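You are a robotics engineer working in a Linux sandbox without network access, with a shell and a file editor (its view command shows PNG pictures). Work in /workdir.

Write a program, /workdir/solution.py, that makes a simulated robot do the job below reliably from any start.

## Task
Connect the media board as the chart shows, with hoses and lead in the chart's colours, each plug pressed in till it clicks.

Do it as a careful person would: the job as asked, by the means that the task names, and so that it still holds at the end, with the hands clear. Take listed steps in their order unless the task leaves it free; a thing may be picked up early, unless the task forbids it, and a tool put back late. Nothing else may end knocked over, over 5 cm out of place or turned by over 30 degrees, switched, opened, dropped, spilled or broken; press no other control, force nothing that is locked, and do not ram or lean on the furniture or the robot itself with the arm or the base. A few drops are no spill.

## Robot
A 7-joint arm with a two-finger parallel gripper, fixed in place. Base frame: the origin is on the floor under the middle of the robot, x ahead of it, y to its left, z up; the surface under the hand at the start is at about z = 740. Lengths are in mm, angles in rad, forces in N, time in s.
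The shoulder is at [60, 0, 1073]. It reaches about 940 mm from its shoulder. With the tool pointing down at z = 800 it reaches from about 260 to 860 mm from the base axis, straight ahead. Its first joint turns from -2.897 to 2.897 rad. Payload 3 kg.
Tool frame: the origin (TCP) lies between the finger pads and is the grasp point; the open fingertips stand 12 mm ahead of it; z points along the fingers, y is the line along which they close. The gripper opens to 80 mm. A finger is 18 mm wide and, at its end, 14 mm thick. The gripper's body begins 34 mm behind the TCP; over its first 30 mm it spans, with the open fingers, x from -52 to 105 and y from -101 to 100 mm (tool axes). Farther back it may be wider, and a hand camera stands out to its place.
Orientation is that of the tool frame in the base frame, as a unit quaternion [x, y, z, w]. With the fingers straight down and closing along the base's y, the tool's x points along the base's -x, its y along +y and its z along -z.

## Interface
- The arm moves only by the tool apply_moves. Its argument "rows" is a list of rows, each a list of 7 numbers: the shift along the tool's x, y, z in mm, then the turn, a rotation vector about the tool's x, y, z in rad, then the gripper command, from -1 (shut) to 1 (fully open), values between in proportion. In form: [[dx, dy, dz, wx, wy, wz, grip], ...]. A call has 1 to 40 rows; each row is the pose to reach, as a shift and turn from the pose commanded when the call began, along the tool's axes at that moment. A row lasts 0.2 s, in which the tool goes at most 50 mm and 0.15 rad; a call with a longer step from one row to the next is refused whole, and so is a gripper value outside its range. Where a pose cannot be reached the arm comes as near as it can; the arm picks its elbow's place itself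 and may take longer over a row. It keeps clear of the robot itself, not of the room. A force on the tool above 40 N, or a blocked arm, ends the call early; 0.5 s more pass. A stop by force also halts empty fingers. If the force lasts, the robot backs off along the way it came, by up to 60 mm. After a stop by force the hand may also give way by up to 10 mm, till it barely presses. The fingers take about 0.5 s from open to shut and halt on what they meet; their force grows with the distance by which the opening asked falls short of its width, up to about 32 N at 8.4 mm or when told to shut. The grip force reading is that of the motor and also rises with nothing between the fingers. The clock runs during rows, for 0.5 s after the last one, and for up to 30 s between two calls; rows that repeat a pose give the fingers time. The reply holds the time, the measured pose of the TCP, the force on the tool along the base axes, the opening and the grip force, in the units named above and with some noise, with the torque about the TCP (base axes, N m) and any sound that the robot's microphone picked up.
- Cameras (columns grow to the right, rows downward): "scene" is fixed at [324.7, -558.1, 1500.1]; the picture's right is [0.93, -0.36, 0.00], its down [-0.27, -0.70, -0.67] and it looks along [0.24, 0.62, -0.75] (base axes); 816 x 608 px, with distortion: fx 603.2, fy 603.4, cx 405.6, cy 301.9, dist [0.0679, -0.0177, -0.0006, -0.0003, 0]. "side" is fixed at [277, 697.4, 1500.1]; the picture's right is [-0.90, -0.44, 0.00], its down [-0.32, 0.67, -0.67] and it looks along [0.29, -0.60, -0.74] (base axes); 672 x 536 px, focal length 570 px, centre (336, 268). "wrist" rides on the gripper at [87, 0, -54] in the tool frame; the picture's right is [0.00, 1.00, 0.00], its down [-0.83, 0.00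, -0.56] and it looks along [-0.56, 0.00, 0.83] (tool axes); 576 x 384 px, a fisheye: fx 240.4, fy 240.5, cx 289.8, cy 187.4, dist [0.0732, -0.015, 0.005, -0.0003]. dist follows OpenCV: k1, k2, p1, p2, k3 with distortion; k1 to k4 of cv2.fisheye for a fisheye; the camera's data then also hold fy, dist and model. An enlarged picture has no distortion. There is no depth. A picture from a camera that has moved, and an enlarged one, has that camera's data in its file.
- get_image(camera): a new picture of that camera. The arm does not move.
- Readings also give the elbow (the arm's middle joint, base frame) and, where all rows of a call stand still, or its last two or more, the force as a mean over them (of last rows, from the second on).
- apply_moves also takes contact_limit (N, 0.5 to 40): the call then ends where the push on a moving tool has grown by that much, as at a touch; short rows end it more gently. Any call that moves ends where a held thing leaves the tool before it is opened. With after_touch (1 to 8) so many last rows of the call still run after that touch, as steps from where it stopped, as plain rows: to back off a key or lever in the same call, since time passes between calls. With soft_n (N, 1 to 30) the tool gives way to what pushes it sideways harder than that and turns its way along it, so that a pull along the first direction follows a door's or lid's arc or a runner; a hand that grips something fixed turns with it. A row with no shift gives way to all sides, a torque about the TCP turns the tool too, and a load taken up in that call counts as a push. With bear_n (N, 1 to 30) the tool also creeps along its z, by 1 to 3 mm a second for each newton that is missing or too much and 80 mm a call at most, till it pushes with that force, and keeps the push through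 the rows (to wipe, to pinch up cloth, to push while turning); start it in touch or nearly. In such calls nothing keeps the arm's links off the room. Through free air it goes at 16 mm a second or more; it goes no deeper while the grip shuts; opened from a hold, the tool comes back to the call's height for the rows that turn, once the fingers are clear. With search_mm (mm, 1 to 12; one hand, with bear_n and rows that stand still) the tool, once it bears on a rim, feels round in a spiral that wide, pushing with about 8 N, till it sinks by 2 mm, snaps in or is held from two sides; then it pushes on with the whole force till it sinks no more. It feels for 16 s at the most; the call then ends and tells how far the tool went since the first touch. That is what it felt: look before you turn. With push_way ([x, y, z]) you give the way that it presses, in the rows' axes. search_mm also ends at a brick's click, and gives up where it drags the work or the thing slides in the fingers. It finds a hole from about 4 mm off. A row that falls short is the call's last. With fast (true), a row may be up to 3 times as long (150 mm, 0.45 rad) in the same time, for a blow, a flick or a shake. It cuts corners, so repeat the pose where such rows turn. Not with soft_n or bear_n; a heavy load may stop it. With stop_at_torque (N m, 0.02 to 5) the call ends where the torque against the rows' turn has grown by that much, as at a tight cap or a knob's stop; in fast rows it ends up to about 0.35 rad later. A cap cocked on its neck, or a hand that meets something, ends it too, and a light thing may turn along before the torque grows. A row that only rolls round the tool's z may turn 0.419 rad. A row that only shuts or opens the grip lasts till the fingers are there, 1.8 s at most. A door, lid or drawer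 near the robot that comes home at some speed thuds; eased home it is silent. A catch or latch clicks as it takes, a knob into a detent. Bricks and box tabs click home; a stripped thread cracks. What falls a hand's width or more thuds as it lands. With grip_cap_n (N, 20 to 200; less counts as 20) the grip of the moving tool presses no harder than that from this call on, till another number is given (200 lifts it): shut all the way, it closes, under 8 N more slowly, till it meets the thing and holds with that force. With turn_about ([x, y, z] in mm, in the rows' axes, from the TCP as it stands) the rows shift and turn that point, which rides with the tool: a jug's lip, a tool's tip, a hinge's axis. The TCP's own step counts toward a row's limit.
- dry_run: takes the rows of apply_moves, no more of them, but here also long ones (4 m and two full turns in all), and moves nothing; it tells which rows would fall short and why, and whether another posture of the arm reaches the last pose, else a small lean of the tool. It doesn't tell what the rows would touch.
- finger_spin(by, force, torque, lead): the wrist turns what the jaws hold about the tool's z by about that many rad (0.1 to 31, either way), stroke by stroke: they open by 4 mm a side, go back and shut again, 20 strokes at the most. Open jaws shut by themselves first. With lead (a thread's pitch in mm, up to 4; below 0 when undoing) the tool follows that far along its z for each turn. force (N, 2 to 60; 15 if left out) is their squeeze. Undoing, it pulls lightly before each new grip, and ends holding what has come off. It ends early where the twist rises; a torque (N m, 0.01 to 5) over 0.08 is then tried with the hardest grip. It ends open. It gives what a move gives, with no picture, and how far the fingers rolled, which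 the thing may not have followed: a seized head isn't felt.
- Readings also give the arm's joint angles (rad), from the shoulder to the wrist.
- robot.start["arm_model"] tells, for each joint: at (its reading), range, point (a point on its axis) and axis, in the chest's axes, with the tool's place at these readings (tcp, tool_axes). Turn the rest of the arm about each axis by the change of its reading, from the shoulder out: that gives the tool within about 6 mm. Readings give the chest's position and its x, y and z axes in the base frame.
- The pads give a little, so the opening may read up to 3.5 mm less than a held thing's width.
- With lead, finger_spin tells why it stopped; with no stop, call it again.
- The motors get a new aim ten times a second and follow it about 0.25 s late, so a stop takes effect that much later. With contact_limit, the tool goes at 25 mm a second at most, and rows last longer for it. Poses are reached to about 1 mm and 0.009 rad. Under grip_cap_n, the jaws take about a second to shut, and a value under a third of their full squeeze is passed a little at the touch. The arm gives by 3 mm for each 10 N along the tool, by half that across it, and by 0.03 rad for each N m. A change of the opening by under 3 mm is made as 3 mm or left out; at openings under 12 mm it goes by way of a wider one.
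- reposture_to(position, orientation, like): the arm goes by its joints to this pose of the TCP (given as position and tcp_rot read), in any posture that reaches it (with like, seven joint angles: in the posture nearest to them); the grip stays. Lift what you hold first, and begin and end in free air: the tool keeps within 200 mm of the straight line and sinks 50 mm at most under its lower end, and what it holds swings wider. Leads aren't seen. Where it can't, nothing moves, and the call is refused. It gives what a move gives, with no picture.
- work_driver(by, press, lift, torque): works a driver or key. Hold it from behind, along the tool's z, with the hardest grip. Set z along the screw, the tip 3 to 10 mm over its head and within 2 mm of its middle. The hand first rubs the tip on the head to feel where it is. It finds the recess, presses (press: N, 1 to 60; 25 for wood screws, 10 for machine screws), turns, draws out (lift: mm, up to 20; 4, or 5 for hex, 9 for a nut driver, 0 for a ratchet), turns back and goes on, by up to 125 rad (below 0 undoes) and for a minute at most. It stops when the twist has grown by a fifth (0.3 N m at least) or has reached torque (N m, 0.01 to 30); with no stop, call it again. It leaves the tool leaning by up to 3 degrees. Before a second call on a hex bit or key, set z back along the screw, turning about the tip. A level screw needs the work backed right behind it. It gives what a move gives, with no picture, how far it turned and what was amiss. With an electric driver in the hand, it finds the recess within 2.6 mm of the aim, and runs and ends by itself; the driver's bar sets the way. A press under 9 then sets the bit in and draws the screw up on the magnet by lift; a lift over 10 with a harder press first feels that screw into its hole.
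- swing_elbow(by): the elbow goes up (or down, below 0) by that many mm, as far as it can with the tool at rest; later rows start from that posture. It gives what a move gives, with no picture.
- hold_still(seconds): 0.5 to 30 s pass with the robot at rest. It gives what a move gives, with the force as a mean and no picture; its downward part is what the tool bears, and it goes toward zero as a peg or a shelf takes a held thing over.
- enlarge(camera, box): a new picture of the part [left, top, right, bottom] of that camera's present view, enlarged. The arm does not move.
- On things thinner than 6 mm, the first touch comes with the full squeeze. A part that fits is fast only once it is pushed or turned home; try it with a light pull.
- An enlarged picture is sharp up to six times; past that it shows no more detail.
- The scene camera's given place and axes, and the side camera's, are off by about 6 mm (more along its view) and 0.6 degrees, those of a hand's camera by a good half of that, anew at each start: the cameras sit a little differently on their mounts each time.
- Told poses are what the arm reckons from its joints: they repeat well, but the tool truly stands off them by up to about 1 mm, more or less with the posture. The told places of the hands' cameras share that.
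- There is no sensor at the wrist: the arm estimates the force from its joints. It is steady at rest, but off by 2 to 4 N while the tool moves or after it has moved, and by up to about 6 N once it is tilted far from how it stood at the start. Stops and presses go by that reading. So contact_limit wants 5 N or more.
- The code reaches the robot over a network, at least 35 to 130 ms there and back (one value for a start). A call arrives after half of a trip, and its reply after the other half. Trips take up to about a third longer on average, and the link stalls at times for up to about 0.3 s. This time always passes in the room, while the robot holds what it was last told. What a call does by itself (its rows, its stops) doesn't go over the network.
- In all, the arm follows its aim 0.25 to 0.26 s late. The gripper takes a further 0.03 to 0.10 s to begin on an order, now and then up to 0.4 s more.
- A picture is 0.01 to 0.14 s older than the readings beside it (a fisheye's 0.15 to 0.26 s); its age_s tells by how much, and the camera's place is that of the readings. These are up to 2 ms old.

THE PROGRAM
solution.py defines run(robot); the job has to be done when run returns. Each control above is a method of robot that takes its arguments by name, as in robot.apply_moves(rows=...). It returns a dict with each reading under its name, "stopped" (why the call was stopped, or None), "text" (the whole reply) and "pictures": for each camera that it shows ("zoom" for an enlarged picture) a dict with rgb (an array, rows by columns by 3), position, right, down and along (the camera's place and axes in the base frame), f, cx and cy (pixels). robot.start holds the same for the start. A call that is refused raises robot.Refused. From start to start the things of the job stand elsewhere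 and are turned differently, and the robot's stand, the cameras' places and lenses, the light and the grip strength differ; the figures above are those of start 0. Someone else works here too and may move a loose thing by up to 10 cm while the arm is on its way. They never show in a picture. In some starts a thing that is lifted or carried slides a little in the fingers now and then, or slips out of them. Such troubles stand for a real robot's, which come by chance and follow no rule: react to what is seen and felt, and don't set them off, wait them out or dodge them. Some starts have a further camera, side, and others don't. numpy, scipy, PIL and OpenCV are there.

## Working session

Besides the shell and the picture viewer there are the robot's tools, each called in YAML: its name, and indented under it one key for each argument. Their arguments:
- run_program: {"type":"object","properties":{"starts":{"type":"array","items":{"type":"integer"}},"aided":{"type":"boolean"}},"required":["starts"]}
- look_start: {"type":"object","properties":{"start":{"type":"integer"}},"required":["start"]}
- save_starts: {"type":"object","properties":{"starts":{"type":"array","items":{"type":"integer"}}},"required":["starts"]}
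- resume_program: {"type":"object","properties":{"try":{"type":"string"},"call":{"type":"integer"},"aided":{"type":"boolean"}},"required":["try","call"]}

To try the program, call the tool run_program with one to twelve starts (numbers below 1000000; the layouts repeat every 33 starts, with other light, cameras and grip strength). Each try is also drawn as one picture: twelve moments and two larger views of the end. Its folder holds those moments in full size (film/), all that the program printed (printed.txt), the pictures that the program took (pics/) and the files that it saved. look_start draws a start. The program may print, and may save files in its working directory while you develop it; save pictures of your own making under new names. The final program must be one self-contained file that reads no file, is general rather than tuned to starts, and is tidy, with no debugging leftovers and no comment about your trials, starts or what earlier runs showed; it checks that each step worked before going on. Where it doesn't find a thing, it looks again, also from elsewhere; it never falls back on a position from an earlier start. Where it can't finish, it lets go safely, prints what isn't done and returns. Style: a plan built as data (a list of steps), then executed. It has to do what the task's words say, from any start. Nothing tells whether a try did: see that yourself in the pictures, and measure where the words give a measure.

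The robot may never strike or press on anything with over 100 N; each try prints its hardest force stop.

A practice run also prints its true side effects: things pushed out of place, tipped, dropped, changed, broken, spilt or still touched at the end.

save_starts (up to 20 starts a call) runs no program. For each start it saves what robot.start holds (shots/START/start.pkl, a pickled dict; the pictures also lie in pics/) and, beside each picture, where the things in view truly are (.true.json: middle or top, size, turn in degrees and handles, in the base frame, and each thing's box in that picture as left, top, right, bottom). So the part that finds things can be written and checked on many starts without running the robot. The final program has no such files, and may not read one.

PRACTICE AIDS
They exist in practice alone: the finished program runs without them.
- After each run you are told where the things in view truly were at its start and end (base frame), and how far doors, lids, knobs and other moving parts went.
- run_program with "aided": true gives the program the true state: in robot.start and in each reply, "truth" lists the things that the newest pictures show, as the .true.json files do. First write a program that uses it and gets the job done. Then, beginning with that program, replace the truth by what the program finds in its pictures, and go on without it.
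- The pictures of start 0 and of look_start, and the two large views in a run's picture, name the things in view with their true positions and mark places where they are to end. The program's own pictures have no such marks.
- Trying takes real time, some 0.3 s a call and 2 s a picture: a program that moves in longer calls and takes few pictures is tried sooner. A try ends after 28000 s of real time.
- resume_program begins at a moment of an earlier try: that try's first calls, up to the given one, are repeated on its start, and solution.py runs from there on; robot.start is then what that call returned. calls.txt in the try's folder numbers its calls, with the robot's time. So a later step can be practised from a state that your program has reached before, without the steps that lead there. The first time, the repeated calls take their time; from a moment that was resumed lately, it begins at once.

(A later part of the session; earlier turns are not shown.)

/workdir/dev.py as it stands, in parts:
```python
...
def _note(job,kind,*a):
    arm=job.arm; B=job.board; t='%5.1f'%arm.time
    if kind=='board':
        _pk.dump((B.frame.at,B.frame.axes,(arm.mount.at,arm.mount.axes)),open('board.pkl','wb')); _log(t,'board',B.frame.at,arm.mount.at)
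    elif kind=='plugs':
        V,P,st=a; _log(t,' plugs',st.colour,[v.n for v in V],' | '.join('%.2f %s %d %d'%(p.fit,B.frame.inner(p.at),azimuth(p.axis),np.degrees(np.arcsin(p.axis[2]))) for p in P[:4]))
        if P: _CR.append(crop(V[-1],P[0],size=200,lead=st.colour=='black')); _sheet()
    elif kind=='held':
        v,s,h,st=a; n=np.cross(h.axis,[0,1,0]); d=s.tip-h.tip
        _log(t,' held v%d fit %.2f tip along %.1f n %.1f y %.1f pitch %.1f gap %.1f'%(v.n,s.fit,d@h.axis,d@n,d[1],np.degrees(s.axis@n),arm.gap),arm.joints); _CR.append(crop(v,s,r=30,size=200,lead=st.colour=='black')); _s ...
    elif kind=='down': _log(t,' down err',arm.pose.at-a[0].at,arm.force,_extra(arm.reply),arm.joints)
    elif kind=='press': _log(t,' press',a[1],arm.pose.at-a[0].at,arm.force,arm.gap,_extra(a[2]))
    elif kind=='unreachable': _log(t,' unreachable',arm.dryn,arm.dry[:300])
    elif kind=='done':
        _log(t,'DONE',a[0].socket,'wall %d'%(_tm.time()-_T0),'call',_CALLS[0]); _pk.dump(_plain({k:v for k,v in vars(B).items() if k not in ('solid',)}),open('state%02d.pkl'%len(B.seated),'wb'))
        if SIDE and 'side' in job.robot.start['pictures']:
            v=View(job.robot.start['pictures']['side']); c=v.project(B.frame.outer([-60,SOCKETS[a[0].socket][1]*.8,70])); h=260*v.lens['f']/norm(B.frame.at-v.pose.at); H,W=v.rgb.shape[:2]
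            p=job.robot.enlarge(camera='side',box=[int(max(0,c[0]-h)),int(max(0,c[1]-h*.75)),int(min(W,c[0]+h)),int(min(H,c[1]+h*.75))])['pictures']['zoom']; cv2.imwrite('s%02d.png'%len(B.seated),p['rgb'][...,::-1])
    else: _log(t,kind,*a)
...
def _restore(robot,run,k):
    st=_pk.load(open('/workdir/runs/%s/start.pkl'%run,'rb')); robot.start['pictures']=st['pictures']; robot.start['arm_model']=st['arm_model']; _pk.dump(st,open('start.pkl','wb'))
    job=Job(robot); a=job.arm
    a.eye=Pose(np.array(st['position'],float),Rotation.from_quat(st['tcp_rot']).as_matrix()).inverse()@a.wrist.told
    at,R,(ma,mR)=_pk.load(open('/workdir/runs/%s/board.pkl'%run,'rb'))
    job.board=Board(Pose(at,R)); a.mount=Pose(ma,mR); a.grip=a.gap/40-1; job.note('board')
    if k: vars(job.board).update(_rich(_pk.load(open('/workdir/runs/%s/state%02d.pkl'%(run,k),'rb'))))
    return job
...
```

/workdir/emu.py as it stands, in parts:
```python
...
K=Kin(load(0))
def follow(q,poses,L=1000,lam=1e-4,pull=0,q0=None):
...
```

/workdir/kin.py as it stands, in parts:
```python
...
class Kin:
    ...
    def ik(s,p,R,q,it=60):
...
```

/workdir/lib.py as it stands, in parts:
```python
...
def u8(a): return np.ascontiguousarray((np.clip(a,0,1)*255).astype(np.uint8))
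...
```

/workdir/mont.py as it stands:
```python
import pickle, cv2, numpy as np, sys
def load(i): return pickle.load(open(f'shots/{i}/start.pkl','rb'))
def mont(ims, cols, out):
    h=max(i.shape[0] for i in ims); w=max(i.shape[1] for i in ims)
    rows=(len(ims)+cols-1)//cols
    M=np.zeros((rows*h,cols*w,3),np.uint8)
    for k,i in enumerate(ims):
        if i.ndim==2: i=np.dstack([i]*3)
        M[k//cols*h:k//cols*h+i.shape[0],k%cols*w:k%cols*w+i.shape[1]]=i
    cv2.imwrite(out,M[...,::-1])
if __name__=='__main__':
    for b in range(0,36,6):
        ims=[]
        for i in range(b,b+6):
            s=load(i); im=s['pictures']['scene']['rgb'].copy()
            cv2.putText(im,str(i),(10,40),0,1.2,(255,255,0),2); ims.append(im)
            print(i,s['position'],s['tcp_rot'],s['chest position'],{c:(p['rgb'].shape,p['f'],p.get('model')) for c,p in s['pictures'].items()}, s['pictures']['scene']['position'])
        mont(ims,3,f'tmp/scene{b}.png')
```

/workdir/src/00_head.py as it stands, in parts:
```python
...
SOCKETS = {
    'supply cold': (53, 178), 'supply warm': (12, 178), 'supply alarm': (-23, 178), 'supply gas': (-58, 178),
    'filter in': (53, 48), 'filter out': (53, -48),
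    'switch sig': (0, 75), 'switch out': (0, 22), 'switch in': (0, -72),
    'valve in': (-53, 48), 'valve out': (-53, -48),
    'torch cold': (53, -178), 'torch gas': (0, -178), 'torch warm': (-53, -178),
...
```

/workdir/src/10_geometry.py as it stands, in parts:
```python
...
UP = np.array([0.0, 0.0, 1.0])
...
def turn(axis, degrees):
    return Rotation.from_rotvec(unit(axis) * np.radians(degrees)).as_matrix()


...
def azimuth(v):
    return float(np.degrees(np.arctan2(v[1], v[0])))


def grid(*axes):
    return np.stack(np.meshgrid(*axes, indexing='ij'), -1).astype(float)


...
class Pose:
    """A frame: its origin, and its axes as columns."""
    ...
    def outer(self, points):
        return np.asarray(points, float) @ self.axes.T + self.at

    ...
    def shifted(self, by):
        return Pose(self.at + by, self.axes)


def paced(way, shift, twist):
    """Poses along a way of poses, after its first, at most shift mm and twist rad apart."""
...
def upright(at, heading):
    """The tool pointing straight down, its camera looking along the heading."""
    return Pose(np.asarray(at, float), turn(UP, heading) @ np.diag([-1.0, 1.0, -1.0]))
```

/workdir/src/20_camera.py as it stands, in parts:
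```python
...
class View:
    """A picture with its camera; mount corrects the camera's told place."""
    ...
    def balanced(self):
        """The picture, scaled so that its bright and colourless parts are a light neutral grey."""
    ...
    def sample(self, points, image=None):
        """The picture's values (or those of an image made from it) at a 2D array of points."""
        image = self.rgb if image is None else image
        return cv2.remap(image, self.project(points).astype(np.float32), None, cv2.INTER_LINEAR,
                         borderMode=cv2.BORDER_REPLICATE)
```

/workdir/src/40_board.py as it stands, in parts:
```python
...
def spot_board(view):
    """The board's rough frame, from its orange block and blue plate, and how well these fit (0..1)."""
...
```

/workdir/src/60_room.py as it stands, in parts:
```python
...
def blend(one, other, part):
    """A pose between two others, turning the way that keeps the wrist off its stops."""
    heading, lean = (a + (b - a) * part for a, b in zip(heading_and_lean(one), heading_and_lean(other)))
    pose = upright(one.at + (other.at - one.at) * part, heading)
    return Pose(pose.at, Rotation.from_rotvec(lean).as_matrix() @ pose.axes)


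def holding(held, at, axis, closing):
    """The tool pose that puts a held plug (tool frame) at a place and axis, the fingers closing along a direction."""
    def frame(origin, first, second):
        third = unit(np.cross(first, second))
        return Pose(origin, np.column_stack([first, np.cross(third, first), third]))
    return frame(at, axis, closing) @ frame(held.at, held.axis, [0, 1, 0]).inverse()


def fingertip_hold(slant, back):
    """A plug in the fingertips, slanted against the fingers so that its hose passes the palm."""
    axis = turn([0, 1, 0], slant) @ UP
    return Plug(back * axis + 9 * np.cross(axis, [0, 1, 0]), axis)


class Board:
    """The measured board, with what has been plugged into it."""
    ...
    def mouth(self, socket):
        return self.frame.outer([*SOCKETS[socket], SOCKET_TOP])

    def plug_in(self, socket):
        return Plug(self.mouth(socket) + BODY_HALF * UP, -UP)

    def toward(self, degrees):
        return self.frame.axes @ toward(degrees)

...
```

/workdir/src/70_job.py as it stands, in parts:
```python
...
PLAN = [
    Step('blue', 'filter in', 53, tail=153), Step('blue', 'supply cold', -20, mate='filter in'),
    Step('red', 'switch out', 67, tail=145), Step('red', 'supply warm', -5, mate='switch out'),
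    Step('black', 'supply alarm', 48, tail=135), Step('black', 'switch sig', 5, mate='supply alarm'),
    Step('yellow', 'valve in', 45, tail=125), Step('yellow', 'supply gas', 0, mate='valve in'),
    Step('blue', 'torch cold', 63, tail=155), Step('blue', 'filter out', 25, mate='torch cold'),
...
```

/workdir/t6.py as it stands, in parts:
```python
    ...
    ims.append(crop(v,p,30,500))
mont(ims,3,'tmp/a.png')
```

```bash
cd /workdir && cat > t9.py <<'EOF'
from emu import *
import multiprocessing as mp
held=fingertip_hold(43,8.5)
def leaning(at, heading, tilt=0, side=0):
    tipped = turn(toward(side + 90), tilt)
    return holding(held, at, tipped @ -UP, tipped @ toward(heading + 90))
def way(B,step,g,lying,xs,zs,a,zt,out):
    tail=step.tail; roll=min(85,tail-step.heading); seat=leaning(B.plug_in(step.socket).at,step.heading)
    station=B.frame.outer([xs,SOCKETS[step.socket][1]+20,zs]); side=azimuth(station)+a
    w=[leaning(g+70*UP,lying,90,lying),leaning(g,lying,90,lying)]
    for ahead, height in ((30, 110), (90, 200), (160, 290)):
        lifted = g + ahead * toward(lying) + height * UP; w.append(leaning(lifted, lying, 90, lying))
    for part in (0.25, 0.5, 0.75, 1):
        heading = lying + part * (side - lying); w.append(leaning(lifted + min(1, 2 * part) * (station - lifted), heading, 90, heading))
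    top=B.mouth(step.socket)+out*toward(tail)+(zt-52)*UP
    w += [leaning(station+k*(top-station), side - part * roll, tilt, side) for part, tilt,k in ((0.5, 85,0), (0.9, 70,0), (1.1, 50,.15), (1.1, 10,.6))]
    w += [leaning(top, heading - roll, 10, heading) for heading in np.linspace(side, tail, 4)[1:]]
    w += [leaning(B.mouth(step.socket) + out * toward(tail) + height * UP, tail - roll, tilt, tail) for out, height, tilt in ((60, 120, 10), (30, 70, 5), (8, 42, 0))]
    return w+[seat.shifted(24*UP),seat]
def ev(par):
    R=[]
    for c in [(695,40),(695,240),(795,40),(795,190)]:
        B=Board(Pose(np.array([*c,740.]),np.eye(3)))
        for step in [PLAN[0],PLAN[4],PLAN[6],PLAN[8],PLAN[11]]:
            for g,ly in ([((-110,340),-90),((-260,50),90)] if SOCKETS[step.socket][1]>0 else [((-110,-380),90),((-260,-60),-90)]):
                w=way(B,step,B.frame.outer([*g,7.4]),ly,*par); az=azimuth(w[0].at); s=upright(w[0].at*[.87,.87,0]+985*UP,az)
                q=K.ik(s.at,s.axes,[np.radians(az),.3,0,1.9,0,.9,0])[0][0]
                q=follow(q,paced([s,*[blend(s,w[0],k) for k in (.5,1)]],40,.15))[-1,:7]
                Q=follow(q,paced(w,40,.15)); R.append([Q[:,7].max()>3e-3,np.minimum(Q[:,:7]-K.lo,K.hi-Q[:,:7]).min(),abs(Q[:,2]).max(),abs(Q[:,4]).max(),abs(Q[-1,2]),Q[:,1].min()])
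    R=np.array(R); return par,R[:,0].sum(),R[:,1].min().round(2),R[:,2:5].max(0).round(1),R[:,2:5].mean(0).round(1),R[:,5].min().round(1)
if __name__=='__main__':
    for r in mp.Pool(2).imap(ev,[(xs,330,a,zt,out) for xs in (-180,) for a in (30,50,70) for zt in (370,430) for out in (30,75)]): print(*r)
EOF
time python3 t9.py
```

```text
(-180, 330, 30, 370, 30) 7.0 0.0 [2.2 2.  2.2] [0.8 1.3 0.6] -0.9
(-180, 330, 30, 370, 75) 7.0 0.0 [2.3 2.  2.3] [0.8 1.3 0.6] -1.0
(-180, 330, 30, 430, 30) 7.0 0.0 [2.3 2.2 2.3] [0.7 1.3 0.5] -0.9
(-180, 330, 30, 430, 75) 7.0 0.0 [2.3 2.1 2.3] [0.8 1.3 0.6] -1.0
(-180, 330, 50, 370, 30) 6.0 0.13 [2.2 2.  2.2] [0.8 1.3 0.6] -0.9
(-180, 330, 50, 370, 75) 6.0 0.0 [2.2 2.  2.2] [0.8 1.3 0.7] -1.0
(-180, 330, 50, 430, 30) 6.0 0.0 [2.2 2.  2.2] [0.7 1.3 0.5] -0.9
(-180, 330, 50, 430, 75) 6.0 0.0 [2.3 2.  2.3] [0.8 1.3 0.7] -1.0
(-180, 330, 70, 370, 30) 5.0 0.0 [2.2 2.  2.2] [0.8 1.4 0.6] -0.9
(-180, 330, 70, 370, 75) 5.0 0.0 [2.2 2.  2.2] [0.8 1.4 0.7] -1.0
(-180, 330, 70, 430, 30) 5.0 0.0 [2.3 2.  2.3] [0.7 1.4 0.6] -0.9
(-180, 330, 70, 430, 75) 5.0 0.0 [2.3 2.  2.3] [0.8 1.4 0.7] -1.0
real	0m14.927s
user	0m29.226s
sys	0m0.081s
```

```bash
cd /workdir && cat > t10.py <<'EOF'
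from t9 import *
def ev(par):
    R=[];txt=''
    for c in [(695,40),(695,240),(795,40),(795,190)]:
        B=Board(Pose(np.array([*c,740.]),np.eye(3)))
        for step in [PLAN[0],PLAN[4],PLAN[6],PLAN[8],PLAN[11]]:
            for g,ly in ([((-110,340),-90),((-260,50),90)] if SOCKETS[step.socket][1]>0 else [((-110,-380),90),((-260,-60),-90)]):
                w=way(B,step,B.frame.outer([*g,7.4]),ly,*par); az=azimuth(w[0].at); s=upright(w[0].at*[.87,.87,0]+985*UP,az); r=[]
                for e in (0,-.4,.4,-.8,.8):
                    q=K.ik(s.at,s.axes,[np.radians(az)-e*.85,.3,e,1.9,0,.9,0])[0][0]
                    Q=follow(q,paced([s,blend(s,w[0],.5),*w],40,.15)); r.append([Q[:,7].max()>3e-3,np.minimum(Q[:,:7]-K.lo,K.hi-Q[:,:7]).min(),abs(Q[:,2]).max(),abs(Q[:,4]).max(),abs(Q[-1,2]),Q[:,1].min()])
                    if e==0 and (r[0][0] or r[0][2]>1.4): txt+='\n   %s %s %s %s at %d/%d err at %d'%(c,step.socket,g,np.round(r[0],1),(abs(Q[:,2])>1.3).argmax(),len(Q),Q[:,7].argmax())
                R.append(min(r,key=lambda r:10*r[0]+r[2]+3*max(0,.3-r[1])))
    R=np.array(R); return par,R[:,0].sum(),R[:,1].min().round(2),R[:,2:5].max(0).round(1),R[:,2:5].mean(0).round(1),R[:,5].min().round(1),txt
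if __name__=='__main__':
    for r in mp.Pool(2).imap(ev,[(-180,330,70,370,50),(-150,310,70,340,50)]): print(*r)
EOF
time python3 t10.py
```

```text
(-180, 330, 70, 370, 50) 5.0 0.16 [2.2 2.2 1.1] [0.6 1.5 0.4] -0.6 
   (695, 40) valve in (-110, 340) [ 0.   0.3  2.2  1.5  2.2 -0.9] at 69/76 err at 63
   (695, 40) valve in (-260, 50) [ 0.   0.2  2.2  1.2  2.2 -0.9] at 49/56 err at 43
   (695, 40) switch in (-260, -60) [ 0.   0.2  2.2  1.3  2.2 -0.9] at 66/74 err at 59
   (695, 240) supply alarm (-110, 340) [1.  0.3 0.4 1.3 0.3 0.2] at 0/79 err at 41
   (795, 40) supply alarm (-110, 340) [1.  0.3 0.7 1.3 0.7 0.1] at 0/78 err at 38
   (795, 190) filter in (-110, 340) [1.  0.4 0.8 1.3 0.6 0.2] at 0/82 err at 38
   (795, 190) supply alarm (-110, 340) [1.  0.5 0.5 1.2 0.5 0.3] at 0/79 err at 41
   (795, 190) valve in (-110, 340) [1.  0.4 0.7 1.3 0.7 0.1] at 0/77 err at 39
(-150, 310, 70, 340, 50) 7.0 0.0 [2.1 2.  2.1] [0.7 1.4 0.5] -1.0 
   (695, 40) valve in (-110, 340) [ 0.   0.3  2.2  1.4  2.2 -0.9] at 69/76 err at 69
   (695, 40) valve in (-260, 50) [ 0.   0.2  2.2  1.3  2.2 -0.9] at 49/56 err at 49
   (695, 240) supply alarm (-110, 340) [1.  0.  0.4 1.2 0.3 0.3] at 0/79 err at 73
   (795, 40) supply alarm (-110, 340) [1.  0.  0.4 1.2 0.4 0.3] at 0/77 err at 72
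   (795, 40) torch cold (-260, -60) [ 1.   0.3  1.2  1.4  0.9 -0.2] at 0/77 err at 30
   (795, 190) filter in (-110, 340) [1.  0.4 0.7 1.2 0.6 0.3] at 0/82 err at 38
   (795, 190) supply alarm (-110, 340) [1.  0.  0.7 1.  0.1 0.4] at 0/78 err at 68
   (795, 190) valve in (-110, 340) [1.  0.  0.4 1.2 0.4 0.4] at 0/76 err at 73
   (795, 190) switch in (-260, -60) [ 1.   0.2  0.9  1.4  0.7 -0.2] at 0/75 err at 34
real	0m12.319s
user	0m23.598s
sys	0m0.081s
```

```bash
cd /workdir && cat > t11.py <<'EOF'
from lib import *
ims=[]
for i in [1,2,3,7,8,9,10,16,17,20,21,23,28,29,30,32]:
    st=load(i); fr=max((spot_board(View(p)) for p in st['pictures'].values()),key=lambda r:r[0])[1]
    c=max((c for c in st['pictures'] if c!='wrist'),key=lambda c:st['pictures'][c]['position'][2]+(c=='scene')); v=View(st['pictures'][c])
    G=grid(np.arange(-40,-340,-1.1),np.arange(430,-450,-1.1),[5])[:,:,0]+fr.at
    im=u8(v.sample(G,v.balanced().astype(np.float32))); cv2.putText(im,str(i),(5,25),0,.9,(255,0,255),2); ims.append(im)
mont(ims[:8],2,'tmp/a.png'); mont(ims[8:],2,'tmp/b.png')
EOF
python3 t11.py
```

```text
(no output)
```

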